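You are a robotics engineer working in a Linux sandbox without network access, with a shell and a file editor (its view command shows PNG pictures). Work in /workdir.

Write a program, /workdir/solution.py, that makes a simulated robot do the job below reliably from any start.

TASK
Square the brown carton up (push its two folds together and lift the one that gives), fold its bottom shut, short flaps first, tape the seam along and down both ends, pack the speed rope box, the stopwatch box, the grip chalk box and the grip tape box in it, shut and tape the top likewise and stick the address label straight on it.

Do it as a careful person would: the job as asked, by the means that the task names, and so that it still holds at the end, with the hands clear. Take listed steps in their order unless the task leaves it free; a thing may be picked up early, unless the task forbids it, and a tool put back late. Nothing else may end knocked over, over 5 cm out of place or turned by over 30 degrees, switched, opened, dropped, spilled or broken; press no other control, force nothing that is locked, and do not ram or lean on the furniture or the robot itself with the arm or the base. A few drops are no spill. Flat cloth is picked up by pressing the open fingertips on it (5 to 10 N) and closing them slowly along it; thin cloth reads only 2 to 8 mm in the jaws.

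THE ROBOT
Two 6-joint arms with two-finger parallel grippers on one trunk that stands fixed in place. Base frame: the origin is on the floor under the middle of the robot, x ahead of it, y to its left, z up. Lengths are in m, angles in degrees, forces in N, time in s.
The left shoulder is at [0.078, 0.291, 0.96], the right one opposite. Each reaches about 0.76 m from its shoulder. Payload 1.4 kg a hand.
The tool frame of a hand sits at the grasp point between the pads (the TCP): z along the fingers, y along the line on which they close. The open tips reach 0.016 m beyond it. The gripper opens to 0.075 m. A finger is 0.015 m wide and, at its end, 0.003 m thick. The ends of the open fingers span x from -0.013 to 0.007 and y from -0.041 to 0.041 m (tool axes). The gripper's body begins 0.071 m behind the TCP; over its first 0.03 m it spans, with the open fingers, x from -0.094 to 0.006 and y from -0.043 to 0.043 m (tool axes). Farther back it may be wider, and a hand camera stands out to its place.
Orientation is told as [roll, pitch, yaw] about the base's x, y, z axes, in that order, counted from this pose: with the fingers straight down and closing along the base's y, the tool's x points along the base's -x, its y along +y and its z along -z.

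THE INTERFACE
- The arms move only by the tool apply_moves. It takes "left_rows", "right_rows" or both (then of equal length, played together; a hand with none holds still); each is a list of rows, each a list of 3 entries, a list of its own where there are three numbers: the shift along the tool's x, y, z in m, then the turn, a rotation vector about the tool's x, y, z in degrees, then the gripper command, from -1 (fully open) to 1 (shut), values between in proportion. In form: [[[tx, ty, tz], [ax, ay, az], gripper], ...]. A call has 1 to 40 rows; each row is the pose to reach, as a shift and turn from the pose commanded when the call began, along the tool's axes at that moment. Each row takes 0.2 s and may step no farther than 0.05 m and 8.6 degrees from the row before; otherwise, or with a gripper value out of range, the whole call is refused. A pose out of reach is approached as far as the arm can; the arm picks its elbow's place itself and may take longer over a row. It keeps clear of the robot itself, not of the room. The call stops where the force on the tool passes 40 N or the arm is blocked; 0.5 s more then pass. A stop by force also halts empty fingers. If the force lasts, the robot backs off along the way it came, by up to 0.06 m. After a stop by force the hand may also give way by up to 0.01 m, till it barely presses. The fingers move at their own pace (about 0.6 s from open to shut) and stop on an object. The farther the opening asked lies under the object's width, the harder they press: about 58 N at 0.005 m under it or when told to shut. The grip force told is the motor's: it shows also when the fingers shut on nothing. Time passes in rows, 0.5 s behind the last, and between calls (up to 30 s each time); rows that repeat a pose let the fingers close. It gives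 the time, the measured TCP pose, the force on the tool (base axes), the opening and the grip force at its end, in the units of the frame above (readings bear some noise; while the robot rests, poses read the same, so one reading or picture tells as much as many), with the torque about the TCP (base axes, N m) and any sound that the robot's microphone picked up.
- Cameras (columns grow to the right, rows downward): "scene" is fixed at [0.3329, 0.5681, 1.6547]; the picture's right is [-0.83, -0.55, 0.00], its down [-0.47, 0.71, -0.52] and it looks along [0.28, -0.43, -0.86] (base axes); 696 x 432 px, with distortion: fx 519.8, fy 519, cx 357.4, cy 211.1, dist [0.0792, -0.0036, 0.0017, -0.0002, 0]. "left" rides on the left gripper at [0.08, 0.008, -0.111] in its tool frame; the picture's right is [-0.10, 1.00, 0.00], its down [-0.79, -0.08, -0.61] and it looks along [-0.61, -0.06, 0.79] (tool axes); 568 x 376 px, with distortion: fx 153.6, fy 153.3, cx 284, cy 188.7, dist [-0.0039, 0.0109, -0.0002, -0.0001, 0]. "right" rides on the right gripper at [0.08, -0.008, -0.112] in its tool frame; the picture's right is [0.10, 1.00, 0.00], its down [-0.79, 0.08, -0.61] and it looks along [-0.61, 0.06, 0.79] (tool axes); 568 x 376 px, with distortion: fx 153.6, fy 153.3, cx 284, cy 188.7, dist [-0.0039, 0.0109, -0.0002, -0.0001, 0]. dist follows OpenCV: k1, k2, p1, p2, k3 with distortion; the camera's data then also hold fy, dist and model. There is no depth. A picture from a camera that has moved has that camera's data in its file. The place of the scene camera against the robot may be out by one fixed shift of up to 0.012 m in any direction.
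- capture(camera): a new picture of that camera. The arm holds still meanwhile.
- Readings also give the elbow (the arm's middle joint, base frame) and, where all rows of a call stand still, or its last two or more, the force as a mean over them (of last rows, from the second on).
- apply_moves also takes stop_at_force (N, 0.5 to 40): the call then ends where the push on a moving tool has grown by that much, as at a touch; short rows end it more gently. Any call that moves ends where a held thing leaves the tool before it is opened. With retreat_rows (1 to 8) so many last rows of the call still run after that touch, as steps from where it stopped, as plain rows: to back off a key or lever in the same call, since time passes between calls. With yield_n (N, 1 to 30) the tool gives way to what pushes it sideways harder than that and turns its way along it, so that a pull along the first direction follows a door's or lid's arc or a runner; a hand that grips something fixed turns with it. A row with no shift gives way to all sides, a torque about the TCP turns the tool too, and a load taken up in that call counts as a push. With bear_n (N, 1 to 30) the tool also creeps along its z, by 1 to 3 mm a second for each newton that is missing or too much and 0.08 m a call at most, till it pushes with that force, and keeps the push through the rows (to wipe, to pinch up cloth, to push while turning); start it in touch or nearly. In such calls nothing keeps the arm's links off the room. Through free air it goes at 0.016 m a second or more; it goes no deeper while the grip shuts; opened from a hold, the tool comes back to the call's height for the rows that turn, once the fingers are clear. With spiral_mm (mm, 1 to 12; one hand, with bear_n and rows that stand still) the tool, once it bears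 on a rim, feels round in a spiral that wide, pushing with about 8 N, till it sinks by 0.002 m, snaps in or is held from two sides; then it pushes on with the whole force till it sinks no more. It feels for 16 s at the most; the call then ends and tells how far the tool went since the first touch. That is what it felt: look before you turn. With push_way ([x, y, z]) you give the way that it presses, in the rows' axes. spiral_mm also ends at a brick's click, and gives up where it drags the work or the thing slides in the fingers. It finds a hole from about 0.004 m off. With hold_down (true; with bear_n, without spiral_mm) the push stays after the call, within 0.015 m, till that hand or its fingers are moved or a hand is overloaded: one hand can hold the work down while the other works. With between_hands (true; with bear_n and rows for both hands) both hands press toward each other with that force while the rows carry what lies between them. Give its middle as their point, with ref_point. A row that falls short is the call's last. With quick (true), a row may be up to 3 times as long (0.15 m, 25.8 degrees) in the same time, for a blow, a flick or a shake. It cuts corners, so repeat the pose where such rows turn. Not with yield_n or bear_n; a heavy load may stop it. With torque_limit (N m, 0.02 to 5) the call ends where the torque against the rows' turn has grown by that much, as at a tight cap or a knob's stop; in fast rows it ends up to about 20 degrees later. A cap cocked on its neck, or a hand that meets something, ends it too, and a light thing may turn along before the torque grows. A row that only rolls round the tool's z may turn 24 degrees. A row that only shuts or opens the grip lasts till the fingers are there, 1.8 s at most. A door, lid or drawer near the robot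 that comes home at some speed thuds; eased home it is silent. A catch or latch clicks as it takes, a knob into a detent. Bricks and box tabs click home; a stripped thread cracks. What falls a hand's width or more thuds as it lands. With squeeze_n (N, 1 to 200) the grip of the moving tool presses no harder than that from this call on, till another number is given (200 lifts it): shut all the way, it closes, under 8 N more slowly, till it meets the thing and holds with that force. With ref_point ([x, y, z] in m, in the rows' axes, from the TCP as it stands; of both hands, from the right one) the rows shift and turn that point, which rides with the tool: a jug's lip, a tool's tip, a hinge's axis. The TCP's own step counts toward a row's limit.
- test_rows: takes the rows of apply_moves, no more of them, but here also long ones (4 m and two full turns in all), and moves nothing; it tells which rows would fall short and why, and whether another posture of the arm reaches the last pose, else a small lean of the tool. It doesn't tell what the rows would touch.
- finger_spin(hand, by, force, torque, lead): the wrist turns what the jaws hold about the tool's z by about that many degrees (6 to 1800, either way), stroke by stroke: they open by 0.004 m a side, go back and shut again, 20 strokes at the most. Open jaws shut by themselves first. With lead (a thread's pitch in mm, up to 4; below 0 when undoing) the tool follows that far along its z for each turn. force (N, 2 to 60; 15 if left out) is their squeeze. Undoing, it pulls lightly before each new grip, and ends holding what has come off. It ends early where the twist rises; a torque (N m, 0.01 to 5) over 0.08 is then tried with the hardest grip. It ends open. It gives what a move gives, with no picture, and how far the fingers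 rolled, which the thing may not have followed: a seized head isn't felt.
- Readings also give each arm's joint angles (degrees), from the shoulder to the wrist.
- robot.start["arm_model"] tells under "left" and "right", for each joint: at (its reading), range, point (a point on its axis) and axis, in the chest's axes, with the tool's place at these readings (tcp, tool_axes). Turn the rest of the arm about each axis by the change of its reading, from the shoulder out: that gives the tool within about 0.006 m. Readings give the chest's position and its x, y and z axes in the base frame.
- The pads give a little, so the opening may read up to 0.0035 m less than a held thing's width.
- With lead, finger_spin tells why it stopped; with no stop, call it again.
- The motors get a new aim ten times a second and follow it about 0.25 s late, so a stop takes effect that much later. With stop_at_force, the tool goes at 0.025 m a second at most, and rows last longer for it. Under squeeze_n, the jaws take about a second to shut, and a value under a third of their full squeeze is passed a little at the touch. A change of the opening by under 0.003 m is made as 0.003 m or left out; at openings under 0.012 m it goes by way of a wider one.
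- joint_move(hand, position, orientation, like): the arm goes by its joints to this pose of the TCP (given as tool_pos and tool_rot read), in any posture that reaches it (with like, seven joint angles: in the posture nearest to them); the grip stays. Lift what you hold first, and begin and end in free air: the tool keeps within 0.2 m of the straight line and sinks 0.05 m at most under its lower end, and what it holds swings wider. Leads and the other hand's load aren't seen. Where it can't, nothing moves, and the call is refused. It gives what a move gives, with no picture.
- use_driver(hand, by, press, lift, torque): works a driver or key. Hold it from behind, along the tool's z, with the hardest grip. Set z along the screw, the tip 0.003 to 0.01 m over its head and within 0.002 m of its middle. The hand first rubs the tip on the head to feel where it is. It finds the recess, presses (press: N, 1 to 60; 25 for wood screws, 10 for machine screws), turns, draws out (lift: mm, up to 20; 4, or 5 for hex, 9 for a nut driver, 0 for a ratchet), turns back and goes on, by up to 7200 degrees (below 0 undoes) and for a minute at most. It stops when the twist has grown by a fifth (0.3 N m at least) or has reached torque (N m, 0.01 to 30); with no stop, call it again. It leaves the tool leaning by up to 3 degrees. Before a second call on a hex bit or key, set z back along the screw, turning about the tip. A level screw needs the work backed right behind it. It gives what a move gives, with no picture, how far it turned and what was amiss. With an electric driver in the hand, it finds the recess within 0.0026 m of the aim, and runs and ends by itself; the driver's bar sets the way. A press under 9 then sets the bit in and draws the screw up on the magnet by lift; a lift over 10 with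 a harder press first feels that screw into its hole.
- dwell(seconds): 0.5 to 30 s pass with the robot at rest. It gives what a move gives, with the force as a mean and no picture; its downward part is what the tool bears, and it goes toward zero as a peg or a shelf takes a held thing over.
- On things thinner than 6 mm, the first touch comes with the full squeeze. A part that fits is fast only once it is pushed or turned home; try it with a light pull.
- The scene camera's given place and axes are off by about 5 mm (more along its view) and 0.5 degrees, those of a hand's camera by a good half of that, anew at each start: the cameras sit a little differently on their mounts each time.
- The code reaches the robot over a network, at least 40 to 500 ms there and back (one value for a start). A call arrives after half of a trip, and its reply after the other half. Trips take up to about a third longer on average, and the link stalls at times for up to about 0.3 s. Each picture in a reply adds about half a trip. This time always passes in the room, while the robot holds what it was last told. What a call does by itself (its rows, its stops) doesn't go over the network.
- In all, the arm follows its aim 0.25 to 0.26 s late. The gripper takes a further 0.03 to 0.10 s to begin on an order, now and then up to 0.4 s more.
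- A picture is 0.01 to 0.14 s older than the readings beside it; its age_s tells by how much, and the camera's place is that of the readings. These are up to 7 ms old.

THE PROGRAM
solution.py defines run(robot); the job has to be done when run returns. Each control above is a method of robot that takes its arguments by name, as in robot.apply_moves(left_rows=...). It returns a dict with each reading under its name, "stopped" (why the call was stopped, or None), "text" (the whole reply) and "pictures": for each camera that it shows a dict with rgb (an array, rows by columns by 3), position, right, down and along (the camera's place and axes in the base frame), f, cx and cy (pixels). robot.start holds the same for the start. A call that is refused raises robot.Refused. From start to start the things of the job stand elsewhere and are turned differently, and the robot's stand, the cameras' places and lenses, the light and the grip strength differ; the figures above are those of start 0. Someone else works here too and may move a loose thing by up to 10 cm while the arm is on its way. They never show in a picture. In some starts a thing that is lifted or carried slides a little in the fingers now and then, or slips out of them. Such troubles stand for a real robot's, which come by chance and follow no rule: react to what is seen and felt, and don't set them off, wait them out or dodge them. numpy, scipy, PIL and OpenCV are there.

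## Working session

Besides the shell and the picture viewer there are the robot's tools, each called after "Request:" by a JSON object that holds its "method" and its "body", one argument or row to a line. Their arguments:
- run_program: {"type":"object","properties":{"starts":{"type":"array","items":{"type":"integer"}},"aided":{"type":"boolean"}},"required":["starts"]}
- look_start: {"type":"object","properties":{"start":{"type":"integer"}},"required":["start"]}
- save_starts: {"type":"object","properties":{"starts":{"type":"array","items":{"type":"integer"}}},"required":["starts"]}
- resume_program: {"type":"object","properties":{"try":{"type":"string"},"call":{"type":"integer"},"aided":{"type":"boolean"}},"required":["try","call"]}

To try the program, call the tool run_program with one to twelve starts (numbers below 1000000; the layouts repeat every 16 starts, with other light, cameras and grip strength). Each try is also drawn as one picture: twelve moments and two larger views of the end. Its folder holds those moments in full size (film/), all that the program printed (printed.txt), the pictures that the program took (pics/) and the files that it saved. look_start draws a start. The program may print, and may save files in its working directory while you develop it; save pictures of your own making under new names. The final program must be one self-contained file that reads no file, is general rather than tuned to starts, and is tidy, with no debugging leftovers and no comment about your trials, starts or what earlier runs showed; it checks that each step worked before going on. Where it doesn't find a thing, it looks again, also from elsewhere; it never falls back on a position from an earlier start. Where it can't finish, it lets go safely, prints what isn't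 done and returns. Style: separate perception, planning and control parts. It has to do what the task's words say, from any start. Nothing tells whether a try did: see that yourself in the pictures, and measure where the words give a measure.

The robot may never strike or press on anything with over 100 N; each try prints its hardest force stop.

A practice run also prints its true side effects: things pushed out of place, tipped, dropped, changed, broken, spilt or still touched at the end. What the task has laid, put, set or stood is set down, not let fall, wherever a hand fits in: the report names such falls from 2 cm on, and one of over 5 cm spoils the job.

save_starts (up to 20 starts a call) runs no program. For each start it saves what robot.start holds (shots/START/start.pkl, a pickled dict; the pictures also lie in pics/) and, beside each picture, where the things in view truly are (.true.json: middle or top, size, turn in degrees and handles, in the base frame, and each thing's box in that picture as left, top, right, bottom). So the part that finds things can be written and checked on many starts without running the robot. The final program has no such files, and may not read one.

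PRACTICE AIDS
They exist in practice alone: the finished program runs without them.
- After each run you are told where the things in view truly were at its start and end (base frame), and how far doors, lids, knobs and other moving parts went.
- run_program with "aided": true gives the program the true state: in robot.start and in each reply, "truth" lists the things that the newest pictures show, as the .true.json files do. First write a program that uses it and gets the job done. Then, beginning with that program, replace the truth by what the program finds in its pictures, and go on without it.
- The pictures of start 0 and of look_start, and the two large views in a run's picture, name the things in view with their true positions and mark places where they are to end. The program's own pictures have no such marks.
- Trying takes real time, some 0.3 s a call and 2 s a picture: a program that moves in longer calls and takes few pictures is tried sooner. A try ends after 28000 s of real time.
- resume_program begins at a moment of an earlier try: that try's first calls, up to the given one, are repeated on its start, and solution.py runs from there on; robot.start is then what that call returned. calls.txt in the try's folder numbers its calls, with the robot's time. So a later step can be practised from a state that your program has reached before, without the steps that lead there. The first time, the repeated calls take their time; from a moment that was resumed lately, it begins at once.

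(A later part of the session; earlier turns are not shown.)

```bash
cd /workdir; cat dev/src/08_seeing.py dev/src/10_calibration.py
```

```text
# =====================================================================================
# Perception: colours, edges, and fitting a model to pictures
# =====================================================================================

# Hue and its tolerance, then the ranges of saturation and brightness, all relative to the colour of the table.
COLOURS = {"card": (-51, 17, (0.17, 0.44), (-1.15, 9)), "tape": (-58, 12, (0.47, 9), (-1.6, 9)),
           "orange": (-42, 22, (0.24, 9), (-1.6, 9)), "red": (-2, 14, (0.35, 9), (-1.8, 9)),
           "purple": (63, 17, (0.18, 9), (-2.2, 9)), "blue": (132, 20, (0.18, 9), (-2.2, 9)),
           "green": (211, 10, (0.22, 9), (-2.2, 9)), "mat": (195, 8, (0.2, 0.85), (-2, 9)),
           "white": (0, 400, (-1, 0.15), (0.12, 9)), "dark": (0, 400, (-1, 0.3), (-9, -0.55)),
           "drawing": (-45, 25, (0.13, 9), (-2, 0.3))}
PRINTED = [colour for colour, _ in Box.KINDS.values()]
DAB = cv2.getStructuringElement(cv2.MORPH_ELLIPSE, (9, 9))


def within(values, low, high, blur):
    return np.clip(0.5 + np.minimum(values - low, high - values) / blur, 0, 1)


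def tints(rgb):
    """Red and blue against green, and brightness, on a logarithmic scale."""
    r, g, b = np.moveaxis(np.log(np.asarray(rgb, np.float32) + 8), -1, 0)
    return np.stack([r - g, b - g, (r + g + b) / 3], -1)


def sample(image, pixels, outside=0.0):
    flat = np.ascontiguousarray(pixels.reshape(len(pixels), -1, 2), np.float32)
    values = cv2.remap(image, flat, None, cv2.INTER_LINEAR, borderValue=(outside,) * 4)
    return values.reshape(pixels.shape[:-1] + image.shape[2:])


class View(Camera):
    """A picture with its camera, and with what the robot itself covers in it."""

    STEP = 4

    def __init__(self, picture, name):
        super().__init__(picture)
        self.name, self.rgb = name, np.ascontiguousarray(picture["rgb"], np.uint8)
        self.hidden = np.zeros(self.rgb.shape[:2], bool)
        self.angles, self.clear_to, self.neutral, self.cache = None, None, vec(-0.08, -0.02, 4.9), {}

    def coarse_rays(self):
        if "rays" not in self.cache:
            rows, columns = self.hidden.shape
            pixels = np.stack(np.meshgrid(np.arange(2, columns, self.STEP), np.arange(2, rows, self.STEP)), -1)
            self.cache["rays"] = self.bearings(pixels).reshape(*pixels.shape[:2], 3)
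        return self.cache["rays"] @ self.pose.R.T

    def mark_robot(self, balls):
        rays, centres, radii = self.coarse_rays(), balls[:, :3] - self.pose.p, balls[:, 3]
        along = rays @ centres.T
        covered = (along > 0) & ((centres ** 2).sum(1) - along ** 2 < radii ** 2)
        self.clear_to = np.where(self.hidden, np.float32(0), self.in_full(np.where(covered, along - radii, 9).min(-1)))
        self.clear_to = self.behind([TRUNK]).clear_to

    def in_full(self, depth):
        return cv2.resize(cv2.erode(depth.astype(np.float32), np.ones((3, 3), np.uint8)), self.hidden.shape[::-1],
                          interpolation=cv2.INTER_NEAREST)

    def behind(self, blocks):
        """This view with what these blocks cover taken as unseen."""
        rays, view = self.coarse_rays(), copy.copy(self)
        depth = Blocks(blocks).hits(self.pose.p, rays.reshape(-1, 3)).min(0, initial=9).reshape(rays.shape[:2])
        view.clear_to = np.minimum(self.clear_to, self.in_full(depth))
        return view

    def shows(self, points, pixels=None):
        """Which of these points lie in the picture and are not covered."""
        pixels = self.project(points) if pixels is None else pixels
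        return sample(self.clear_to, pixels) > np.linalg.norm(points - self.pose.p, axis=-1)

    def table_tints(self):
        rays = self.coarse_rays()
        points = self.pose.p + rays * ((TABLE - self.pose.p[2]) / np.minimum(rays[..., 2:], -1e-3))
        found = tints(self.rgb[2::self.STEP, 2::self.STEP])
        pale = np.hypot(found[..., 0] + 0.08, found[..., 1] + 0.02) < 0.16
        return found[pale & (abs(points[..., :2] - (0.54, -0.05)) < (0.14, 0.55)).all(-1) & self.shows(points)]

    def balance(self, neutral):
        """Takes over the camera's colour of the table, at the brightness that the table has in this picture."""
        table = self.table_tints()
        self.neutral, self.cache = np.r_[neutral[:2], np.median(table[:, 2]) if len(table) > 150 else neutral[2]], {}

    def tint(self):
        if "tint" not in self.cache:
            self.cache["tint"] = tints(cv2.GaussianBlur(self.rgb, (0, 0), 0.6)) - self.neutral.astype(np.float32)
        return self.cache["tint"]

    def likeness(self, material):
        """From 0 to 1, how much each pixel looks like this material."""
        if material not in self.cache:
            red, blue, brightness = np.moveaxis(self.tint(), -1, 0)
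            hue, tolerance, saturations, brightnesses = COLOURS[material]
            tolerance = tolerance + 22 * (self.rgb.max(-1) > 244)
            like = (within(wrap(np.degrees(np.arctan2(blue, red)) - hue), -tolerance, tolerance, 8)
                    * within(np.hypot(red, blue), *saturations, 0.08)
                    * within(brightness, *brightnesses, 0.25)).astype(np.float32)
            self.cache[material] = cv2.morphologyEx(like, cv2.MORPH_CLOSE, DAB) if material in PRINTED else like
        return self.cache[material]


def all_lines(blocks):
    return np.vstack([block.lines() for block in blocks])


class Edges:
    """Short pieces of a model's edges in one view, each with the picture's edges that lie across its normal."""

    PEAKS = 4

    def __init__(self, view, blocks, others, reach):
        self.view, lines = view, all_lines(blocks)
        counts = np.linalg.norm(lines[:, 1] - lines[:, 0], axis=1) * view.K[0, 0] / np.linalg.norm(lines.mean(1) - view.pose.p, axis=1)
        counts = np.where(counts < 2.5, 0, np.ceil(np.minimum(counts, 150) / 11)).astype(int)
        self.line = np.repeat(np.arange(len(lines)), counts)
        self.share = np.concatenate([(np.arange(n) + 0.5) / n for n in counts])
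        self.points = self.on(lines)
        along = (lines[self.line, 1] - lines[self.line, 0]) / counts[self.line, None] * 0.3
        self.pixels = view.project(self.points)
        self.tangent = view.project(self.points + along) - self.pixels
        length = np.linalg.norm(self.tangent, axis=1) + 1e-9
        self.normal = self.tangent[:, ::-1] * (-1, 1) / length[:, None]
        self.offsets, self.weights = np.zeros((2, len(self.line), self.PEAKS))
        self.gradient = np.zeros((len(self.line), 3))
        self.keep((length > 0.7) & (length < 20))
        if len(self.line):
            self.keep(view.shows(self.points[:, None], self.pixels[:, None] + vec(-3, 0, 3)[:, None] * self.normal[:, None]).all(1))
        sides = self.visible_sides(blocks, others) if len(self.line) else None
        if len(self.line):
            self.gradient = np.stack([((view.project(self.points + 1e-4 * axis) - self.pixels) * self.normal).sum(1) / 1e-4
                                      for axis in np.eye(3)], 1)
            self.measure(sides, reach)

    def on(self, lines):
        return lines[self.line, 0] + self.share[:, None] * (lines[self.line, 1] - lines[self.line, 0])

    def keep(self, which):
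        for name in ("line", "share", "points", "pixels", "tangent", "normal", "offsets", "weights", "gradient"):
            setattr(self, name, getattr(self, name)[which])

    def visible_sides(self, blocks, others):
        """Drops hidden pieces and seams within a plane; returns the materials on the two sides of the others."""
        view, scene = self.view, Blocks(blocks + others)
        rays = self.points - view.pose.p
        distance = np.linalg.norm(rays, axis=1)
        seen = scene.hits(view.pose.p, rays / distance[:, None]).min(0) > distance - 0.002
        self.keep(seen)
        if not seen.any():
            return None
        materials, normals, spots = [], [], []
        for side in (-0.8, 0.8):
            rays = view.bearings(self.pixels + side * self.normal) @ view.pose.R.T
            hits = scene.hits(view.pose.p, rays)
            block, depth = hits.argmin(0), hits.min(0)
            spots.append(view.pose.p + rays * np.minimum(depth, 9)[:, None])
            local = np.einsum("nj,njk->nk", spots[-1] - scene.p[block, 0], scene.R[block])
            normals.append(scene.R[block, :, (abs(local) - scene.half[block, 0]).argmax(1)])
            materials.append(np.array([blocks[k].material if k < len(blocks) and d < 9 else "" for k, d in zip(block, depth)]))
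        flush = (abs((normals[0] * normals[1]).sum(1)) > 0.97) & (abs(((spots[0] - spots[1]) * normals[0]).sum(1)) < 0.003)
        real = (materials[0] != materials[1]) | (~flush & (materials[0] != ""))
        self.keep(real)
        return materials[0][real], materials[1][real]

    def measure(self, sides, reach):
        """Finds the strongest edges across each piece, weighted by how well the colours beside them fit."""
        half = int(np.clip(reach * np.median(np.linalg.norm(self.gradient, axis=1)), 3, 25)) + 3
        steps = np.arange(-half, half + 0.1, 0.5)
        grid = (self.pixels[:, None, None] + steps[:, None, None] * self.normal[:, None, None]
                + vec(-1.2, -0.4, 0.4, 1.2)[:, None] * self.tangent[:, None, None])
        profile = sample(self.view.tint(), grid).mean(2)
        slope = np.linalg.norm(profile[:, 2:] - profile[:, :-2], axis=-1)[:, 4:-4]
        middle, before, after = slope[:, 1:-1], slope[:, :-2], slope[:, 2:]
        weights = np.where((middle > before) & (middle >= after), middle ** 2 / (middle ** 2 + 0.04 ** 2), 0)
        offsets = steps[6:-6] + 0.25 * np.clip((after - before) / (2 * middle - before - after + 1e-9), -1, 1)
        clear = self.view.shows(self.points[:, None, None], grid).all(2)
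        weights *= clear[:, :-12] & clear[:, 12:]
        for material in set(np.concatenate(sides)) - {""}:
            likeness = sample(self.view.likeness(material), grid).mean(2)
            beside = [(likeness[:, :-12] + likeness[:, 2:-10]) / 2, (likeness[:, 10:-2] + likeness[:, 12:]) / 2]
            least = 0.5 if material in PRINTED else 0.15
            for own, other, like in zip(sides, sides[::-1], beside):
                weights[own == material] *= least + (1 - least) * like[own == material]
                weights[(own != material) & (other == material)] *= 1 - 0.85 * like[(own != material) & (other == material)]
        best = np.argsort(-weights, axis=1)[:, :self.PEAKS]
        self.offsets, self.weights = np.take_along_axis(offsets, best, 1), np.take_along_axis(weights, best, 1)


def match_edges(shifts, offsets, weights, blur):
    """For pieces shifted along their normals: how well each is matched, and the offset that draws it."""
    nearness = weights * np.exp(-0.5 * ((shifts[..., None] - offsets) / blur) ** 2)
    matched = nearness.sum(-1)
    return matched, (nearness * offsets).sum(-1) / (matched + 1e-9)


def fit(vary, spread, views, others=(), reach=0.012, rounds=2):
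    """The thing vary(x) that best fits the edges in the views, for x about as large as `spread`.

    It carries `support` (the share of its edges that were found), `score` and the uncertainty of x (`doubt`)."""
    x, spread, rng = np.zeros(len(spread)), np.asarray(spread, float), np.random.default_rng(0)
    for turn in range(rounds):
        blocks = vary(*x).blocks()
        edges = [Edges(view, blocks, list(others), reach / (1 + turn)) for view in views]
        lines = all_lines(blocks)
        motions = [(all_lines(vary(*(x + 0.01 * step)).blocks()) - lines) * 100 for step in np.diag(spread)]
        J = np.vstack([np.stack([(e.gradient * e.on(motion)).sum(1) for motion in motions], 1) for e in edges])
        offsets, weights = np.vstack([e.offsets for e in edges]), np.vstack([e.weights for e in edges])
        tries = rng.normal(size=(1 if turn else 16, len(x))) * (0 if turn else 0.7)
        tries[0] = 0
        for blur in (1.2, 1.0, 0.8, 0.8, 0.8) if turn else (3, 2.4, 2, 1.6, 1.3, 1.0, 1.0, 0.8, 0.8):
            matched, drawn = match_edges(tries @ J.T, offsets, weights, blur)
            weight = matched / (matched + 0.15) / blur ** 2 / 3
            normal = np.einsum("sm,mi,mj->sij", weight, J, J, optimize=True) + np.eye(len(x))
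            tries = np.linalg.solve(normal, ((weight * drawn) @ J - x / spread)[..., None])[..., 0]
        scores = (np.log(1 + matched / 0.15) - 0.5).sum(1) / 3 - 0.5 * ((tries + x / spread) ** 2).sum(1)
        best = scores.argmax()
        x = x + spread * tries[best]
    return vary(*x).but(support=np.minimum(matched[best], 1).sum() / (len(J) + 5), score=scores[best], pieces=len(J),
                        doubt=spread * np.sqrt(np.diag(np.linalg.inv(normal[best]))))


def search(thing, views, extent, turns, places=3, each=4):
    """Guesses at which the thing's colours fill its shape, within this extent (x, y) about its pose and among these turns.

    Yields some guesses for each of the best places."""
    cell, layer = 0.005, 0.025
    parts = [(b.material, b.inner_points(0.012) - thing.pose.p * (1, 1, 0)) for b in thing.marks()]
    reach = int(max(np.linalg.norm(points[:, :2], axis=1).max() for _, points in parts) / cell) + 2
    xs, ys = [np.arange(-int(half / cell) - reach, int(half / cell) + reach + 1) * cell for half in extent]
    plane = np.stack(np.meshgrid(xs, ys, [0], indexing="ij"), -1)[:, :, 0] + thing.pose.p * (1, 1, 0)
    slices = {}
    for material, points in parts:
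        for level in set(np.round(points[:, 2] / layer)):
            slices.setdefault((material, level), []).append(points[np.round(points[:, 2] / layer) == level])
    scores = np.zeros((len(turns), len(xs) - 2 * reach, len(ys) - 2 * reach))
    for (material, _), points in slices.items():
        points = np.vstack(points)
        level, votes, seen = plane + Z * points[:, 2].mean(), 0, 0
        for view in views:
            pixels = view.project(level)
            shows = view.shows(level, pixels)
            votes, seen = votes + shows * sample(view.likeness(material), pixels), seen + shows
        votes = ((votes + 0.1) / (seen + 1)).astype(np.float32)
        for k, turn in enumerate(turns):
            cells = np.round((points @ rz(turn).T)[:, :2] / cell).astype(int) + reach
            stamp = np.zeros((2 * reach + 1, 2 * reach + 1), np.float32)
            np.add.at(stamp, tuple(cells.T), 1)
            scores[k] += cv2.matchTemplate(votes, stamp, cv2.TM_CCORR)
    scores /= sum(len(points) for _, points in parts)
    for _ in range(places):
        guesses, around = [], np.unravel_index(scores.argmax(), scores.shape)[1:]
        for _ in range(each):
            k, i, j = np.unravel_index(scores.argmax(), scores.shape)
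            guesses.append(thing.varied(xs[i + reach], ys[j + reach], turns[k]).but(filled=scores[k, i, j]))
            scores[abs(np.array(turns) - turns[k]) < 16, max(i - 3, 0):i + 4, max(j - 3, 0):j + 4] = 0
        scores[:, max(around[0] - 12, 0):around[0] + 13, max(around[1] - 12, 0):around[1] + 13] = 0
        yield guesses


def hulls(things):
    return [block for thing in things for block in thing.hull()]


def find(thing, views, extent, turns, known=(), each=4):
    """The thing where the views show it, within an extent about its pose and at one of these turns from it; or None."""
    others = hulls(known)
    for guesses in search(thing, [view.behind(others) for view in views], extent, turns, each=each):
        best = max((fit(guess.varied, (0.008, 0.008, 8), views, others, 0.014) for guess in guesses), key=lambda t: t.score)
        best = max(best, fit(best.varied, (0.014, 0.014, 10), views, others, 0.022), key=lambda t: t.score)
        if best.support > thing.SUPPORT:
            return best
    return None


# =====================================================================================
# Perception: calibration of the arms from what their cameras see
# =====================================================================================

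def gripper_mask(view, arm, opening):
    """True on the pixels of a hand camera that the hand itself covers."""
    camera = copy.copy(view)
    camera.pose = arm.mount
    mask = np.zeros(view.rgb.shape[:2], np.uint8)
    solids = [[(x, y, z) for x in (-0.09, -0.002) for y in (-0.05, 0.05) for z in (-0.072, -0.1)],
              [(x, y, z) for x in (-0.075, -0.012) for y in (-0.032, 0.032) for z in (-0.09, -0.16)]]
    for s in (-1, 1):
        inner = s * opening / 2
        solids.append([(x, inner + s * y, 0.017) for x in (-0.008, 0.008) for y in (0, 0.004)]
                      + [(x, inner + s * y, -0.072) for x in (-0.07, 0.002) for y in (0, 0.028)])
    for solid in solids:
        cv2.fillConvexPoly(mask, cv2.convexHull(np.round(camera.project(np.array(solid))).astype(np.int32)), 1)
    return cv2.dilate(mask, np.ones((5, 5), np.uint8)) > 0


def find_features(view):
    """Bearings and descriptors of a picture's SIFT features."""
    gray = cv2.cvtColor(view.rgb, cv2.COLOR_RGB2GRAY)
    sift = cv2.SIFT_create(1200, 4, 0.015, 10, 1.2, True)
    points, descriptors = sift.detectAndCompute(gray, (~view.hidden).astype(np.uint8))
    if len(points) < 10:
        return np.zeros((0, 3)), np.zeros((0, 128), np.float32)
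    return view.bearings([k.pt for k in points]), np.sqrt(descriptors / descriptors.sum(1, keepdims=True))


def match_features(views, most=60):
    """Rows of (view, view, bearing, bearing) for the features that two pictures share."""
    features = [find_features(view) for view in views]
    rng = np.random.default_rng(0)
    rows = []
    for i, (rays_i, descriptors_i) in enumerate(features):
        for j, (rays_j, descriptors_j) in enumerate(features[:i]):
            if min(len(rays_i), len(rays_j)) == 0 or views[i].pose.gap(views[j].pose)[0] < 0.03:
                continue
            likeness = descriptors_i @ descriptors_j.T
            a, b = np.arange(len(rays_i)), likeness.argmax(1)
            mutual = likeness.argmax(0)[b] == a
            best = likeness[a, b]
            likeness[a, b] = 0
            a = a[mutual & (1 - best < 0.55 * (1 - likeness.max(1)))]
            if len(a) >= 8:
                rows += [(i, j, *rays_i[k], *rays_j[b[k]]) for k in rng.permutation(a)[:most]]
    return np.array(rows).reshape(-1, 8)


class Calibration:
    """The joint offsets, arm bases and camera mounts under which all pictures agree with each other and with the things' shapes."""

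    ARM_SPREAD = [0.7, 0.8, 0.8, 2.0, 2.5, 2.5] + [0.002] * 3 + [0.25] * 3 + [0.002, 0.002, 0.004, 0.4, 0.5]
    VIEW_SPREAD = [0.0006] * 3 + [0.12] * 3
    THING_SPREAD = (0.03, 0.03, 6.0)

    def __init__(self, arms, views):
        self.arms, self.views, self.matches = arms, views, match_features(views)
        self.own = len(self.ARM_SPREAD)
        self.spread = np.r_[self.ARM_SPREAD * 2, self.VIEW_SPREAD * len(views)]
        self.x = np.zeros(len(self.spread))
        self.advance(0)
        for scale in np.r_[np.geomspace(0.06, 0.003, 12), [0.003] * 3]:
            normal, gradient = self.feature_equations(self.camera_motions(), scale)
            self.advance(np.linalg.solve(normal, gradient))

    def unknowns(self, k):
        first = self.own * HANDS.index(self.views[k].name)
        return np.r_[first:first + self.own, 2 * self.own + 6 * k + np.arange(6)]

    def camera(self, k, own):
        """The pose of a view's camera, its mount and its arm's base, under these values of its unknowns."""
        view = self.views[k]
        arm = self.arms[view.name]
        mount = Pose(arm.nominal_mount.p + own[6:9], rotation(own[9:12]) @ arm.nominal_mount.R)
        base = arm.nominal_base @ Pose(own[12:15], rotation((own[15], own[16], 0)))
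        pose = arm.chain(view.angles + own[:6], base)[1] @ mount
        return Pose(pose.p + own[-6:-3], rotation(own[-3:]) @ pose.R), mount, base

    def advance(self, step):
        self.x += step
        for k, view in enumerate(self.views):
            arm, own = self.arms[view.name], (self.x * self.spread)[self.unknowns(k)]
            view.pose, arm.mount, arm.base = self.camera(k, own)
            arm.offsets = own[:6]

    def camera_motions(self):
        """How each camera shifts and turns with each unknown."""
        motions = np.zeros((len(self.views), 6, len(self.x)))
        for k, view in enumerate(self.views):
            unknowns = self.unknowns(k)
            own, here = (self.x * self.spread)[unknowns], self.camera(k, (self.x * self.spread)[unknowns])[0]
            for n, step in zip(unknowns, np.diag(0.01 * self.spread[unknowns])):
                moved = self.camera(k, own + step)[0]
                motions[k, :, n] = 100 * np.r_[moved.p - here.p, cv2.Rodrigues(moved.R @ here.R.T)[0][:, 0]]
        return motions

    def feature_equations(self, motions, scale):
        """Normal equations that make the rays of matched features meet and keep the unknowns small."""
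        first, second = self.matches[:, :2].astype(int).T
        p, R = np.array([view.pose.p for view in self.views]), np.array([view.pose.R for view in self.views])
        a = np.einsum("nij,nj->ni", R[first], self.matches[:, 2:5])
        b = np.einsum("nij,nj->ni", R[second], self.matches[:, 5:8])
        base = p[second] - p[first]
        normal, at_a, at_b = np.cross(a, b), np.cross(b, base), np.cross(base, a)
        size = np.sqrt((at_a ** 2).sum(1) + (at_b ** 2).sum(1))
        error = (normal * base).sum(1) / size
        along = normal - base * ((normal * base).sum(1) / (base ** 2).sum(1))[:, None]
        J = np.zeros((len(error), len(self.views), 6))
        J[np.arange(len(error)), first] = np.hstack([-along, np.cross(a, at_a)]) / size[:, None]
        J[np.arange(len(error)), second] = np.hstack([along, np.cross(b, at_b)]) / size[:, None]
        J = J.reshape(len(error), -1) @ motions.reshape(-1, len(self.x))
        weight = 1 / (1 + (error / scale) ** 2) ** 2 / (2 * scale) ** 2
        return J.T @ (J * weight[:, None]) + np.eye(len(self.x)), -J.T @ (weight * error) - self.x

    def refine(self, things, reach, blur):
        """Adjusts the arms and the things together, by the things' edges. Returns the things."""
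        motions, size = self.camera_motions(), len(self.x)
        rows, edges = [], []
        for n, thing in enumerate(things):
            blocks, others = thing.blocks(), [b for other in things if other is not thing for b in other.blocks()]
            shifts = [(all_lines(thing.varied(*step).blocks()) - all_lines(blocks)) * 100 for step in np.diag(self.THING_SPREAD) / 100]
            for view, motion in zip(self.views, motions):
                e = Edges(view, blocks, others, reach)
                J = np.zeros((len(e.line), size + 3 * len(things)))
                J[:, :size] = -np.hstack([e.gradient, np.cross(e.points - view.pose.p, e.gradient)]) @ motion
                J[:, size + 3 * n:size + 3 * n + 3] = np.stack([(e.gradient * e.on(shift)).sum(1) for shift in shifts], 1)
                rows.append(J), edges.append(e)
        J, offsets, weights = np.vstack(rows), np.vstack([e.offsets for e in edges]), np.vstack([e.weights for e in edges])
        normal, gradient, step = np.eye(J.shape[1]), np.zeros(J.shape[1]), np.zeros(J.shape[1])
        normal[:size, :size], gradient[:size] = self.feature_equations(motions, 0.002 * blur + 0.001)
        for width in np.geomspace(blur, max(0.8, blur / 3), 8):
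            matched, drawn = match_edges(J @ step, offsets, weights, width)
            weight = matched / (matched + 0.15) / width ** 2 / 3
            step = np.linalg.solve(normal + J.T @ (J * weight[:, None]), gradient + J.T @ (weight * drawn))
        self.advance(step[:size])
        self.support = np.minimum(matched, 1).mean()
        return [thing.varied(*change) for thing, change in zip(things, step[size:].reshape(-1, 3) * self.THING_SPREAD)]


def take_stock(arms, views):
    """Calibrates the arms on views of the whole table and returns the things in them by name; None for those not found."""
    calibration, things = Calibration(arms, views), {}

    def add(name, *guess, **settings):
        things[name] = find(guess[0], views, *guess[1:], [t for t in things.values() if t and type(t) is not Mat], **settings)

    def refine(*stages):
        names = [name for name, thing in things.items() if thing]
        for reach, blur in stages:
            things.update(zip(names, calibration.refine([things[name] for name in names], reach, blur)))

    add("carton", Carton.lying(0.45, -0.08, -90, 3.4), (0.2, 0.25), np.arange(-96, 97, 6), each=2)
    add("mat", Mat(Pose((0.45, -0.1, MAT - 0.001))), (0.16, 0.2), np.arange(-8, 9, 4), each=1)
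    add("tape gun", Gun(Pose((0.5, -0.42, Gun.HEIGHT))), (0.22, 0.25), np.arange(0, 360, 6), each=2)
    if all(things.values()):
        refine((0.025, 7), (0.015, 3), (0.008, 1.5))
        middle = things["mat"].pose.p
        add("label feeder", Feeder(Pose((middle[0] + 0.26, -0.3, TABLE + Feeder.SIZE[2] / 2))), (0.15, 0.25), np.arange(-48, 49, 6))
        for name, (_, size) in Box.KINDS.items():
            add(name, Box(name, Pose((middle[0] + 0.1, 0.05, TABLE + size[2] / 2))), (0.23, 0.48), np.arange(0, 180, 6))
        refine((0.015, 3), (0.008, 1.5), (0.006, 1))
        masked = [view.behind(hulls(filter(None, things.values()))) for view in views]
        placard = next(search(Placard(Pose((middle[0] + 0.28, 0.08, TABLE))), masked, (0.15, 0.3), np.arange(-20, 21, 4)))[0]
        if placard.filled > 0.35:
            things["placard"] = placard
    return things
```

```bash
cd /workdir; cat dev/src/20_gestures.py
```

```text
# =====================================================================================
# Planning: how the hands stand to the things
# =====================================================================================

class Way:
    """A waypoint: the tool's pose, the jaws' opening, and the force to exert at a point given in the tool's frame.

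    What is left out stays as it was. A loose pose may lean as far as it takes to be within reach."""

    def __init__(self, pose=None, jaws=None, push=None, at=TIP, loose=False):
        self.pose, self.jaws, self.push, self.at, self.loose = pose, jaws, push, at, loose

    def __add__(self, shift):
        """The same waypoint somewhere else, in free air."""
        return Way(self.pose + shift, self.jaws, FREE, loose=True)

    def pushing(self, force):
        return Way(self.pose, self.jaws, force, self.at, self.loose)

    def pose_for(self, arm):
        return arm.eased(self.pose) if self.loose else self.pose


def shifted(moment, shift):
    """A moment gives the waypoints of one hand or both by name."""
    return {hand: way + shift for hand, way in moment.items()}


def at_tip(point, R):
    return Pose(point - R @ TIP, R)


def pinch(carton, wall, toward, angle=0.0, offset=0.04, lean=45.0):
    """The jaws across a flap, with the hand leaning along its edge to the side that `toward` points to."""
    flap = carton.hinge(wall) @ Pose(FREE, rx(-angle))
    s = np.sign(flap.R[:, 0] @ toward)
    return flap @ Pose((s * offset, 0, 0.055), axes((-s * sind(lean), 0, -cosd(lean)), s * X))


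def side_pinch(carton, hand, wall, angle=0.0):
    """A long flap held by the hand from its own side."""
    return pinch(carton, wall, SIDE[hand] * carton.pose.R[:, 0], angle)


def end_pinch(carton, wall, angle):
    """A long flap held at its near end, so that the hand can turn it shut."""
    return pinch(carton, wall, -carton.pose.R[:, 0], angle, 0.08, 72)


def towing_pinch(carton):
    return pinch(carton, 2, -carton.pose.R[:, 1], 0, 0, 20)


class FlapPush:
    """A closed fingertip that shuts a flap (sign 1) or spreads it (-1); attitude(angle) is its rotation in the carton's frame."""

    def __init__(self, carton, wall, sign, attitude, along=0.0):
        self.carton, self.hinge, self.sign, self.attitude, self.along = carton, carton.hinge(wall), sign, attitude, along

    def normal(self, angle):
        return self.sign * self.hinge.R @ vec(0, cosd(angle), -sind(angle))

    def stand_off(self, angle, R):
        normal = self.normal(angle)
        return (0.001 + abs(normal @ R) @ (0.0075, 0.003, 0)) * normal

    def way(self, angle, moment=0.0, gap=0.0, radius=0.054, along=0.0):
        R, normal = self.carton.pose.R @ self.attitude(angle), self.normal(angle)
        point = self.hinge.at(self.along + along, radius * sind(angle), radius * cosd(angle))
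        return Way(at_tip(point - self.stand_off(angle, R) - gap * normal, R), SHUT, moment / radius * normal, loose=True)

    def angle(self, pose, about):
        """The flap's angle that follows from the hand's pose."""
        _, inward, up = self.hinge.local(pose.at(TIP) + self.stand_off(about, pose.R))
        return atand(inward, up)


def short_flap_push(carton, hand):
    inward = -SIDE[hand] * X

    def attitude(angle):
        lean = np.interp(angle, (0, 90, 130, 150), (52, 45, 33, 20))
        return axes(sind(lean) * inward - cosd(lean) * Z, -Z - inward)

    return FlapPush(carton, 1 - SIDE[hand], 1, attitude)


def top_short_flap_pushes(carton):
    far = FlapPush(carton, 0, 1, lambda angle: ry(10) @ from_rpy(0, np.interp(angle, (0, 90, 128), (-36, -22, -15)), 90))
    return {"left": short_flap_push(carton, "left"), "right": far}


def long_flap_pushes(carton):
    return {"left": FlapPush(carton, 1, 1, lambda angle: axes((0.707, -0.55, -0.707), -Z), 0.022),
            "right": FlapPush(carton, 3, 1, lambda angle: axes((-0.2, 0.643, -0.766), -Z), 0.022)}


def spreading_pushes(carton):
    return {hand: FlapPush(carton, 2 + SIDE[hand], -1,
                           lambda angle, s=SIDE[hand]: from_rpy(s * np.interp(-angle, (0, 60, 90, 125), (6, 0, 0, 15)), -15, 0))
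            for hand in HANDS}


def flaps_pushed(pushes, *arguments, **settings):
    return {hand: push.way(*arguments, **settings) for hand, push in pushes.items()}


def presser(carton):
    """The open fingertips on both short flaps."""
    return Way(carton.pose @ at_tip(vec(0, -0.018, 0.046), rz(90) @ from_rpy(0, -25, 0)), WIDE)


def astride(carton, angle):
    """The open fingertips on both long flaps, near the end at which the tape is cut."""
    opening = 2 * (0.076 - 0.052 * sind(angle) + 0.002 * cosd(angle))
    return Way(carton.pose @ at_tip(vec(-0.06, 0, 0.053 + 0.052 * cosd(angle)), axes((sind(40), 0, -cosd(40)), -Z)), min(opening, WIDE))


def steadying(carton):
    """A closed fingertip beside the tape, clear of the gun's way."""
    return Way(carton.pose @ at_tip(vec(-0.04, 0.052, 0.05), axes((0.433, -0.75, -0.5), -Z) @ rz(270)), SHUT)


def by_the_sides(carton, point, pitch, force=0.0, gap=0.0):
    """Both closed fingertips on the long walls, on the line across the carton through this point."""
    R = rz(atand(-carton.pose.R[0, 1], carton.pose.R[1, 1]))
    return {hand: Way(at_tip(point - s * (0.08 + gap) * R[:, 1], R @ from_rpy(40 * s, pitch, 0)), SHUT, s * force * R[:, 1])
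            for hand, s in SIDE.items()}


def fingertip_on(hand, point, push=FREE):
    return Way(at_tip(point, from_rpy(30 * SIDE[hand], -15, 0)), SHUT, push, loose=True)


class Squaring:
    """The left fingertip stops the left fold on the mat; the right one pushes the other fold toward it and up."""

    def __init__(self, carton):
        self.floor = Pose((*carton.hinge(3).at(0, 0, -carton.HINGE[3])[:2], MAT), rz(carton.pose.yaw))
        self.facing = self.floor.R @ rz(90)

    def stop(self, gap=0.0, push=FREE):
        return Way(at_tip(self.floor.at(-0.104 - gap, 0, 0), self.facing @ from_rpy(-42, -10, 0)), SHUT, push, loose=True)

    def diagonal(self, shear):
        return self.floor.R @ vec(0.2 + 0.15 * cosd(shear), 0, 0.15 * sind(shear))

    def fold(self, shear, push=FREE, gap=0.0):
        point = self.floor.at(0.1 + (0.15 + gap) * cosd(shear) + np.interp(shear, (90, 100), (0, 0.003 + gap)), 0,
                              0.004 + (0.15 + gap) * sind(shear) + np.interp(shear, (90, 100), (0, 0.003)))
        R = self.facing @ from_rpy(max(18 - 0.3 * shear, -9), np.interp(shear, (96, 126), (-10, -31)), 0)
        at = vec(0, 0.005, np.interp(shear, (90, 100), (0.01, 0.004)))
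        return Way(Pose(point - R @ at, R), SHUT, push, at, loose=True)

    def raising(self, shear):
        diagonal, along = self.diagonal(shear), self.floor.R[:, 0]
        force = min(22, 23 * np.linalg.norm(diagonal) / sind(shear) + 1) * unit(diagonal)
        return {"left": self.stop(0, force @ along * along - 2 * Z), "right": self.fold(shear, -force)}

    def overbending(self, shear):
        return self.fold(shear, -3 * unit(unit(self.diagonal(shear)) + 0.4 * Z))

    def moments(self):
        return [{"left": self.stop(0.012), "right": self.fold(2, gap=0.025)}, self.raising(45), self.raising(90),
                {"right": self.overbending(130)}]


class Erecting:
    """The right hand holds the lying tube by its upper flap, carries it tilted and stands it up over its lower edge."""

    EDGE = vec(0, -0.077, -0.123)
    STAGES = ((20, 0.3, 0, 30), (33, 0.7, 0.005, 15), (33, 1, 0.005, 10), (35, 1, 0, 10), (50, 1, 0, 0), (65, 1, 0, 0), (80, 1, 0, 0),
              (89, 1, 0, 0))

    def __init__(self, lying, standing):
        self.lying = lying
        self.feet = [Pose((*pose.at(self.EDGE)[:2], MAT), rz(pose.yaw)) for pose in (lying.pose, standing.pose)]

    def tilted(self, tilt, share, lift):
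        foot = self.feet[0].blend(self.feet[1], share)
        R = foot.R @ rx(90 - tilt)
        return self.lying.but(pose=Pose(foot.p + lift * Z - R @ self.EDGE, R))

    def approach(self):
        pose, back = side_pinch(self.lying, "right", 1, -45), 0.04 * self.lying.pose.R[:, 2]
        return [Way(pose + back - 0.018 * Z, WIDE), Way(pose - 0.018 * Z), Way(pose, 0.03)]

    def ways(self):
        return [Way(side_pinch(self.tilted(tilt, share, lift), "right", 1, -bend), SHUT, -np.interp(tilt, (33, 50), (0, 2)) * Z)
                for tilt, share, lift, bend in self.STAGES]


class Tumble:
    """A quarter turn of the carton away from the robot, held between the fingertips at its centre of mass."""

    CENTRE = vec(0, 0, -0.012)

    def __init__(self, carton, place):
        self.carton, self.place = carton, place
        self.start = Pose(carton.pose.at(self.CENTRE), rz(atand(-carton.pose.R[0, 1], carton.pose.R[1, 1])))

    def turned(self, angle, lift=0.0):
        base = self.start.blend(self.place, min(1, angle / 40))
        R = base.R @ ry(angle) @ self.start.R.T @ self.carton.pose.R
        height = -((self.carton.outline() - self.CENTRE) @ R[2]).min()
        return self.carton.but(pose=Pose(vec(*base.p[:2], MAT + height + lift) - R @ self.CENTRE, R))

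    def hold(self, angle, lift=0.0, force=9.0, gap=0.0):
        carton = self.turned(angle, lift)
        return by_the_sides(carton, carton.pose.at(self.CENTRE), min(angle, 85) - 70, force, gap)


class Taping:
    """The gun's way down the far end wall, along the seam and down the near one: rows of the roller's place along the
    seam and above the top, the gun's tilt, and the force along the seam and upward."""

    APPROACH = [(-0.14, 0.03, 80, 0, 0), (-0.135, -0.05, 85, 0, 0)]
    FIRST_WALL = [(-0.115, -0.05, 85, 5, 0), (-0.115, -0.005, 85, 5, 0), (-0.115, 0, 85, 1, 0), (-0.112, 0.024, 82, 0, 0)]
    FIRST_HALF = [(-0.09, 0.022, 80, 0, 0), (-0.09, 0.012, 80, 0, -5), (-0.04, 0.012, 80, 1, -5), (0, 0.012, 80, 1, -5)]
    SECOND_HALF = [(0.05, 0.012, 60, 1, -5), (0.09, 0.012, 45, 1, -5), (0.097, 0.012, 42, 0, -1), (0.125, 0.02, 38, 0, 0)]
    LAST_WALL = [(0.125, -0.008, 36, 0, 0), (0.124, -0.022, 34, 0, 0), (0.115, -0.022, 34, -3.5, 0), (0.115, -0.052, 34, -3.5, 0)]
    CUT = [(0.115, -0.052, 48, -3, 0), (0.12, -0.052, 62, -3, 0)]
    LEAVE = [(0.14, -0.052, 62, 0, 0), (0.15, 0.03, 62, 0, 0)]

    def __init__(self, carton, grasp):
        self.top, self.grasp = carton.pose @ Pose(0.05 * Z, rz(180)), grasp

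    def way(self, x, z, tilt, along, up):
        R = self.top.R @ np.column_stack([(-cosd(tilt), 0, -sind(tilt)), (-sind(tilt), 0, cosd(tilt)), Y])
        gun = Pose(self.top.at(x, 0, z) - R @ Gun.ROLLER, R)
        return Way(gun @ self.grasp, SHUT, self.top.R @ vec(along, 0, up), self.grasp.local(Gun.ROLLER))

    def moments(self, rows, holder, force=0.0):
        """The gun's waypoints while the left hand holds the carton down against its pull."""
        return [{"right": self.way(*row), "left": holder.pushing(-force * Z - 0.5 * row[3] * self.top.R[:, 0])} for row in rows]


# Where the tool stands in the frame of what it holds.
GUN_CARRYING_GRASP = Pose((-0.058, -0.0177, -0.005), from_rpy(0, -30, 0))
GUN_TAPING_GRASP = Pose((-0.062, -0.0177, -0.005), from_rpy(0, 20, 180))


def box_grasp(box, offset, depth, lean):
    return at_tip(vec(offset, 0, box.size[2] / 2 - depth), from_rpy(0, lean, 0))


def label_grasp(incline):
    return at_tip(vec(-0.03, 0, 0), rz(20) @ axes((cosd(incline), 0, -sind(incline)), -Y))


class Packing:
    """The rope lies along the carton's left wall; the other boxes stand crosswise beside it, the lowest one last and in the middle."""

    ORDER = ("speed rope box", "grip chalk box", "grip tape box", "stopwatch box")
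    PLACES = dict(zip(ORDER, ((-0.012, 0.008, 0), (0.037, -0.021, -90), (-0.037, -0.023, -90), (0, -0.023, -90))))
    FLOOR = -0.043

    def __init__(self, carton):
        self.frame = carton.pose

    @staticmethod
    def grasp(box):
        return box_grasp(box, -0.045, 0.014, 8) if box.name == Packing.ORDER[0] else box_grasp(box, -0.012, 0.012, -9)

    def place(self, box, height=0.0, share=1.0, aside=0.0):
        x, y, yaw = self.PLACES[box.name]
        return self.frame @ Pose((share * x, y + aside, self.FLOOR + box.size[2] / 2 + height), rz(yaw))

    def descent(self, box, grasp):
        """Waypoints from above the flaps to the floor; the last but one is just above the other boxes."""
        aside = 0.015 if self.PLACES[box.name][2] else 0.0
        stages = ((0.18, 0.5, aside), (0.1, 0.7, aside), (0.05, 1, aside), (0.046, 1, 0), (0.005, 1, 0))
        return [Way(self.place(box, *stage) @ grasp, SHUT, loose=True) for stage in stages]

    def crosswise(self, y, z, lean=-9.0, jaws=None):
        return Way(self.frame @ at_tip(vec(0, y, self.FLOOR + z), from_rpy(0, lean, -90)), jaws, loose=True)

    def shove(self):
        """The open fingers' backs push the rope to the wall."""
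        return [self.crosswise(*row, WIDE) for row in ((-0.015, 0.19, -9), (-0.02, 0.08, -9), (-0.03, 0.029, -13), (0, 0.028, -6),
                                                       (0.034, 0.027, 2), (0, 0.03, -4))]


def label_place(carton):
    """On the near long flap, with its long side along the seam."""
    return carton.pose @ Pose((0, -0.038, 0.05))
```

```bash
cd /workdir; cat dev/src/30_control.py dev/src/60_job.py; cat dev/sv.py dev/b5.py dev/mock.py
```

```text
# =====================================================================================
# Control: motion of the two hands
# =====================================================================================

class Hands:
    """Moves the hands along paths of true poses, making up for the joints' offsets, give and friction."""

    FRICTION, LOAD_FRICTION = vec(0.45, 0.33, 0.3, 0.75, 0.7, 0.75), 0.17
    STIFFNESS = np.radians(vec(80, 80, 80, 10, 10, 10))

    def __init__(self, robot):
        self.robot, self.reading, self.heard = robot, robot.start, []
        self.arms = {hand: Arm(hand) for hand in HANDS}
        self.sent = {hand: self.read_pose(hand) for hand in HANDS}
        self.jaws = {hand: WIDE for hand in HANDS}
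        self.load = {hand: None for hand in HANDS}
        self.aim, self.lead, self.trim, self.push = {}, {}, {}, {}
        for hand, arm in self.arms.items():
            arm.mount = arm.nominal_mount = self.sent[hand].inverse() @ Camera(robot.start["pictures"][hand]).pose
            self.aim_at_rest(hand)

    # ---- readings

    def call(self, control, **arguments):
        reply = getattr(self.robot, control)(**arguments)
        if "left_tool_pos" in reply:
            self.reading = reply
        self.heard += [word for line in re.findall(r"heard: (.*)", reply["text"]) for word in re.findall(r"\w+", line)]
        return reply

    def read_pose(self, hand):
        return Pose(self.reading[hand + "_tool_pos"], from_rpy(*self.reading[hand + "_tool_rot"]))

    def readings(self, hand):
        return np.delete(np.array(self.reading[hand + "_joint angles"], float), 2)

    def opening(self, hand):
        return self.reading[hand + "_width"]

    def torques(self, hand, angles, wrench):
        """The joints' torques that exert this wrench and bear what the hand carries."""
        arm = self.arms[hand]
        if self.load[hand]:
            weight, centre = self.load[hand]
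            wrench = wrench + weight * np.r_[Z, np.cross(arm.tool(angles).R @ centre, Z)]
        return arm.jacobian(angles).T @ wrench

    def angles(self, hand):
        """The joints' true angles."""
        arm = self.arms[hand]
        angles = self.readings(hand) + arm.offsets
        return angles - arm.FLEX * (arm.weight(angles) + self.torques(hand, angles, self.push[hand]))

    def pose(self, hand):
        """Where the tool truly is."""
        return self.arms[hand].tool(self.angles(hand))

    def target(self, hand):
        """Where the tool was last told to be."""
        return self.arms[hand].tool(self.aim[hand])

    def lag(self, hand):
        """By how much the fingertips fall short of their target."""
        return self.target(hand).at(TIP) - self.pose(hand).at(TIP)

    def exerted(self, hand):
        """The force that the tool exerts, from how far the joints are held back."""
        arm, angles = self.arms[hand], self.angles(hand)
        told = Arm(hand).solve(self.sent[hand]) - self.lead[hand] - self.trim[hand]
        torque = self.STIFFNESS * (told - self.readings(hand)) - self.torques(hand, angles, np.zeros(6))
        J = arm.jacobian(angles)
        at_tip = J[:3] + np.cross(J[3:].T, arm.tool(angles).R @ TIP).T
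        weight = 1 / (self.STIFFNESS * self.FRICTION + self.LOAD_FRICTION * abs(arm.weight(angles)))
        return np.linalg.lstsq(at_tip.T * weight[:, None], torque * weight, rcond=None)[0]

    def picture(self, hand):
        """A view from a hand's camera, with the robot's own parts marked in it."""
        view, arm, other = View(self.call("capture", camera=hand)["pictures"][hand], hand), self.arms[hand], OTHER[hand]
        view.angles, view.pose = self.angles(hand) - arm.offsets, self.pose(hand) @ arm.mount
        view.hidden = gripper_mask(view, arm, self.opening(hand))
        own = arm_balls(arm, self.angles(hand), self.opening(hand))[-11:]
        view.mark_robot(np.vstack([own, arm_balls(self.arms[other], self.angles(other), self.opening(other))]))
        return view

    # ---- motion

    def aim_at_rest(self, hand):
        self.lead[hand], self.trim[hand], self.push[hand] = np.zeros((3, 6))
        self.aim[hand] = self.angles(hand)

    def order(self, hand, angles, wrench):
        """The readings to ask for, friction aside, to stand at these angles with this wrench; and the friction there."""
        arm, torques = self.arms[hand], self.torques(hand, angles, wrench)
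        borne = arm.weight(angles) + torques
        return (angles - arm.offsets + arm.FLEX * borne + torques / self.STIFFNESS,
                self.FRICTION + self.LOAD_FRICTION * abs(borne) / self.STIFFNESS)

    def play(self, tracks, rest=1, **options):
        """Plays tracks of (angles, jaws, wrench), one entry a row, for one hand or both together."""
        rows = {}
        for hand, track in tracks.items():
            arm, lead, trim = self.arms[hand], self.lead[hand], self.trim[hand]
            last, rows[hand] = self.order(hand, self.aim[hand], self.push[hand])[0], []
            for angles, jaws, wrench in track + track[-1:] * rest:
                order, friction = self.order(hand, angles, wrench)
                lead = np.clip(lead + 6 * (order - last), -friction, friction)
                trim, last = trim * np.exp(-abs(order - last) / 12), order
                rows[hand].append((arm.nominal(np.clip(order + lead + trim, arm.LOW + 0.3, arm.HIGH - 0.3)), jaws))
            self.aim[hand], self.lead[hand], self.trim[hand], self.push[hand] = angles, lead, trim, wrench
        steps, last = [], {hand: self.sent[hand] for hand in tracks}
        for row in zip(*rows.values()):
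            gaps = np.array([last[hand].gap(pose) for hand, (pose, _) in zip(tracks, row)])
            parts = int((gaps / (0.048, 8.3)).max()) + 1
            steps += [{hand: (last[hand].blend(pose, k / parts), jaws) for hand, (pose, jaws) in zip(tracks, row)}
                      for k in range(1, parts + 1)]
            last = {hand: pose for hand, (pose, _) in zip(tracks, row)}
        for begin in range(0, len(steps), 40):
            self.send(steps[begin:begin + 40], options)

    def send(self, steps, options):
        arguments = {}
        for hand in steps[0]:
            back = self.sent[hand].inverse()
            moves = [(back @ step[hand][0], step[hand][1]) for step in steps]
            arguments[hand + "_rows"] = [[move.p.tolist(), rotvec(move.R).tolist(), float(np.clip(1 - 2 * jaws / WIDE, -1, 1))]
                                         for move, jaws in moves]
            self.sent[hand], self.jaws[hand] = steps[-1][hand]
        reply = self.call("apply_moves", **arguments, **options)
        if reply["stopped"] or "out of reach" in reply["text"]:
            for hand in HANDS:
                self.resync(hand)
            raise Failed(reply["stopped"] or "a pose was out of reach")

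    def resync(self, hand):
        """Makes the commanded pose known again after a call that ended early."""
        pose = self.read_pose(hand)
        with contextlib.suppress(self.robot.Refused):
            self.call("joint_move", hand=hand, position=pose.p.tolist(), orientation=to_rpy(pose.R).tolist(),
                      like=list(self.reading[hand + "_joint angles"]))
        self.sent[hand] = pose
        self.aim_at_rest(hand)

    def follow(self, speed=0.12, spin=30.0, rest=1, curved=False, options=None, **paths):
        """Moves through waypoints (poses or Ways), given per hand; both hands keep in step.

        Legs are straight, or with `curved` straight in joint space."""
        tracks = {hand: [] for hand in paths}
        state = {hand: (self.target(hand), self.aim[hand], self.jaws[hand], self.push[hand]) for hand in paths}
        for ways in zip(*paths.values()):
            goal, count = {}, 1
            for hand, way in zip(paths, ways):
                way = way if isinstance(way, Way) else Way(way)
                before, angles_before, jaws, wrench_before = state[hand]
                pose = way.pose_for(self.arms[hand]) if way.pose else before
                angles = self.reach(hand, pose) if way.pose else angles_before
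                wrench = wrench_before if way.push is None else np.r_[way.push, np.cross(pose.R @ way.at, way.push)]
                goal[hand] = (pose, angles, jaws if way.jaws is None else way.jaws, wrench)
                distance, angle = before.gap(pose)
                seconds = max(distance / speed, angle / spin, abs(angles - angles_before).max() / (1.5 * spin),
                              np.linalg.norm((wrench - wrench_before)[:3]) / 12)
                count = max(count, int(np.ceil(seconds / 0.2 - 1e-3)))
            for hand in paths:
                (a, qa, _, wa), (b, qb, jaws, wb) = state[hand], goal[hand]
                tracks[hand] += [(qa + t * (qb - qa) if curved or a is b else self.reach(hand, a.blend(b, t)),
                                  jaws, wa + t * (wb - wa)) for t in np.arange(1, count + 1) / count]
            state = goal
        self.play(tracks, rest, **(options or {}))

    def reach(self, hand, pose):
        angles = self.arms[hand].solve(pose)
        if self.arms[hand].margin(angles) < -4:
            raise Failed(f"the {hand} hand cannot reach {np.round(pose.p, 3).tolist()}")
        return angles

    def move(self, hand, *waypoints, **settings):
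        self.follow(**{hand: waypoints}, **settings)

    def together(self, *moments, **settings):
        """Moves through moments, each of which gives the waypoints of the hands by name."""
        self.follow(**{hand: [moment[hand] for moment in moments] for hand in moments[0]}, **settings)

    def shift(self, hand, by, **settings):
        self.move(hand, self.arms[hand].eased(self.target(hand) + by), **settings)

    def settle(self, *hands):
        """In free air, trims away what the hands fall short of their targets."""
        for _ in range(3):
            off = [hand for hand in hands if np.linalg.norm(self.lag(hand)) > 0.0015]
            if not off:
                return
            for hand in off:
                self.trim[hand] = np.clip(self.trim[hand] + self.aim[hand] - self.angles(hand), -2, 2)
            self.follow(**{hand: [Way()] for hand in off})

    def set_jaws(self, hand, *openings):
        self.move(hand, *[Way(jaws=opening) for opening in openings], rest=3)

    def grip(self, hand, squeeze):
        """Shuts the jaws with this force and returns the opening at which they stopped."""
        self.move(hand, Way(jaws=SHUT), rest=6, options={"squeeze_n": squeeze})
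        return self.opening(hand)


# =====================================================================================
# The job
# =====================================================================================

# Joint angles of the right arm for the survey; the left arm mirrors them by taking the same.
SURVEY = [(5, 10, 85, 80, 90, 0), (-20, 35, 75, 60, 55, 10), (-15, 15, 115, 25, 110, -35), (0, -10, 130, 55, 65, -45),
          (15, 45, 55, 80, 80, -85), (28, 20, 100, 75, 100, -10), (20, 35, 90, 35, 85, 45), (5, 45, 65, 75, 120, 80),
          (-25, 10, 115, 65, 125, -10), (-5, 55, 40, 85, 85, -15), (15, -15, 120, 75, 90, 10)]


def survey(hands):
    """Looks at the table from many postures and calibrates the arms on these pictures."""
    views = []
    for posture in SURVEY:
        hands.follow(speed=0.2, spin=40, rest=4, curved=True,
                     **{hand: [hands.arms[hand].tool(vec(*posture))] for hand in HANDS})
        views += [hands.look(hand) for hand in HANDS]
    agreeing = calibrate_arms(hands.arms, views)
    print("agree", agreeing)
    return views
import sys; sys.path.insert(0,'/workdir/dev')
from dk import *
def raw(k):
    V,arms,T=pickle.load(open(f'/workdir/runs/{"078" if k<8 else "079"}_start{k}/survey.pkl','rb')); V=V[:24]
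    for h in HANDS: m=arms[h].mount; arms[h]=Arm(h); arms[h].mount=arms[h].nominal_mount=m
    for v in V: v.angles=v.joints-Arm.FLEX*arms[v.name].weight(v.joints)
    for i,v in enumerate(V):
        v.cache={}; o=V[i^1]; own=arm_balls(arms[v.name],v.joints,0.075); oth=arm_balls(arms[o.name],o.joints,0.075)
        v.mark_robot(np.vstack([own[-11:],oth]))
    for h in HANDS:
        n=np.median(np.vstack([v.table_tints() for v in V if v.name==h]),0)
        for v in V:
            if v.name==h: v.balance(n)
    return V,arms,T
def calibrated(k,redo=False):
    f=f'/tmp/sv{k}.pkl'
    if redo or not os.path.exists(f):
        V,arms,T=raw(k); t=time.time(); n=calibrate_arms(arms,V)
        pickle.dump((V,arms,T),open(f,'wb'))
    return pickle.load(open(f,'rb'))
def err(a,b,per=360): return f"{(a.pose.p[0]-b.pose.p[0])*1e3:3.0f},{(a.pose.p[1]-b.pose.p[1])*1e3:3.0f},{wrap(a.pose.yaw-b.pose.yaw,per):4.1f}"

def gauge(W,o):
    """rigid map from the truth's frame into the program's, from things found (list) and true (list)"""
    a=np.array([t.pose.p[:2] for t in o]); b=np.array([t.pose.p[:2] for t in W]); w=np.ones(len(a))
    for _ in range(12):
        ma,mb=w@a/w.sum(),w@b/w.sum(); A_,B_=a-ma,b-mb; yaw=atand(w@(A_[:,0]*B_[:,1]-A_[:,1]*B_[:,0]),w@(A_*B_).sum(1))
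        G=Pose((*(mb-rz(yaw)[:2,:2]@ma),0),rz(yaw)); w=1/(1+(np.linalg.norm(G.at(np.c_[a,0*a[:,0]])[:,:2]-b,axis=1)/0.003)**2)
    return G
from sv import *
for k in eval(sys.argv[1]):
    V,arms,T=raw(k); o=things(T); t0=time.time(); s=f'{k:2}'; W=take_stock(arms,V); o['tape gun']=o['gun']; o['label feeder']=o['feeder']
    N_=[n for n in ['carton','tape gun',*Box.KINDS] if W.get(n)]; G=gauge([W[n] for n in N_],[o[n] for n in N_]); o={n:t.but(pose=G@t.pose) for n,t in o.items()}
    for n,f in W.items(): s+=' |'+(' none' if f is None else err(f,o[n],180 if "box" in n else 360) if n in o else f'{n[0]} {f.pose.yaw-G.yaw:4.1f}')
    print(s,round(time.time()-t0),flush=True)
    for v in V: v.cache={}
    pickle.dump((V,arms,T,W,G),open(f'/workdir/dev/cal/sw{k}.pkl','wb'))
"""dry run of solution.py on a kinematic stand-in: catches crashes and unreachable poses"""
import sys,os,runpy,io,contextlib,traceback; sys.path.insert(0,'/workdir/dev')
from dk import *
class Mock:
    MOCK=True
    class Refused(Exception): pass
    def __init__(s):
        s.start=pickle.load(open('/workdir/shots/9/start.pkl','rb')); s.pics=s.start['pictures']; s.r=dict(s.start); s.arms={h:Arm(h) for h in HANDS}
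        s.sent={h:Pose(s.r[h+'_tool_pos'],from_rpy(*s.r[h+'_tool_rot'])) for h in HANDS}; s.low=99
    def begin(s,H): s.r=dict(H.reading); s.sent=dict(H.sent); s.start=s.r
    def reply(s): return dict(s.r,stopped=None,text='')
    def put(s,h,P):
        s.sent[h]=P; q=s.arms[h].solve(P); s.r[h+'_tool_pos']=P.p.tolist(); s.r[h+'_tool_rot']=to_rpy(P.R).tolist()
        if q is not None: s.r[h+'_joint angles']=np.insert(q,2,0).tolist()
    def apply_moves(s,**k):
        for h in HANDS:
            if h+'_rows' in k:
                t,r,g=k[h+'_rows'][-1]; s.put(h,s.sent[h]@Pose(t,rotation(r))); s.r[h+'_width']=(1-g)*0.0375; n=len(k[h+'_rows'])
        s.r['clock']=round(s.r['clock']+0.2*n+0.7,1); return s.reply()
    def joint_move(s,hand,position,orientation,like=None): s.put(hand,Pose(position,from_rpy(*orientation))); return s.reply()
    def dwell(s,seconds): return s.reply()
    def test_rows(s,**k): return dict(text='every row is in reach',stopped=None)
    def capture(s,camera): return dict(pictures={camera:s.pics[camera]},stopped=None,text='')
os.makedirs('/tmp/mock',exist_ok=True); os.chdir('/tmp/mock')
if os.path.exists('states.pkl'): os.remove('states.pkl')
out=io.StringIO(); m=Mock()
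try:
    with contextlib.redirect_stdout(out): runpy.run_path('/workdir/solution.py')['run'](m)
    print('mock ok, calls',N[0],'clock',m.r['clock'])
except BaseException: print(out.getvalue()[-300:]); print(traceback.format_exc()[-900:])
if '-v' in sys.argv: print(out.getvalue())
```

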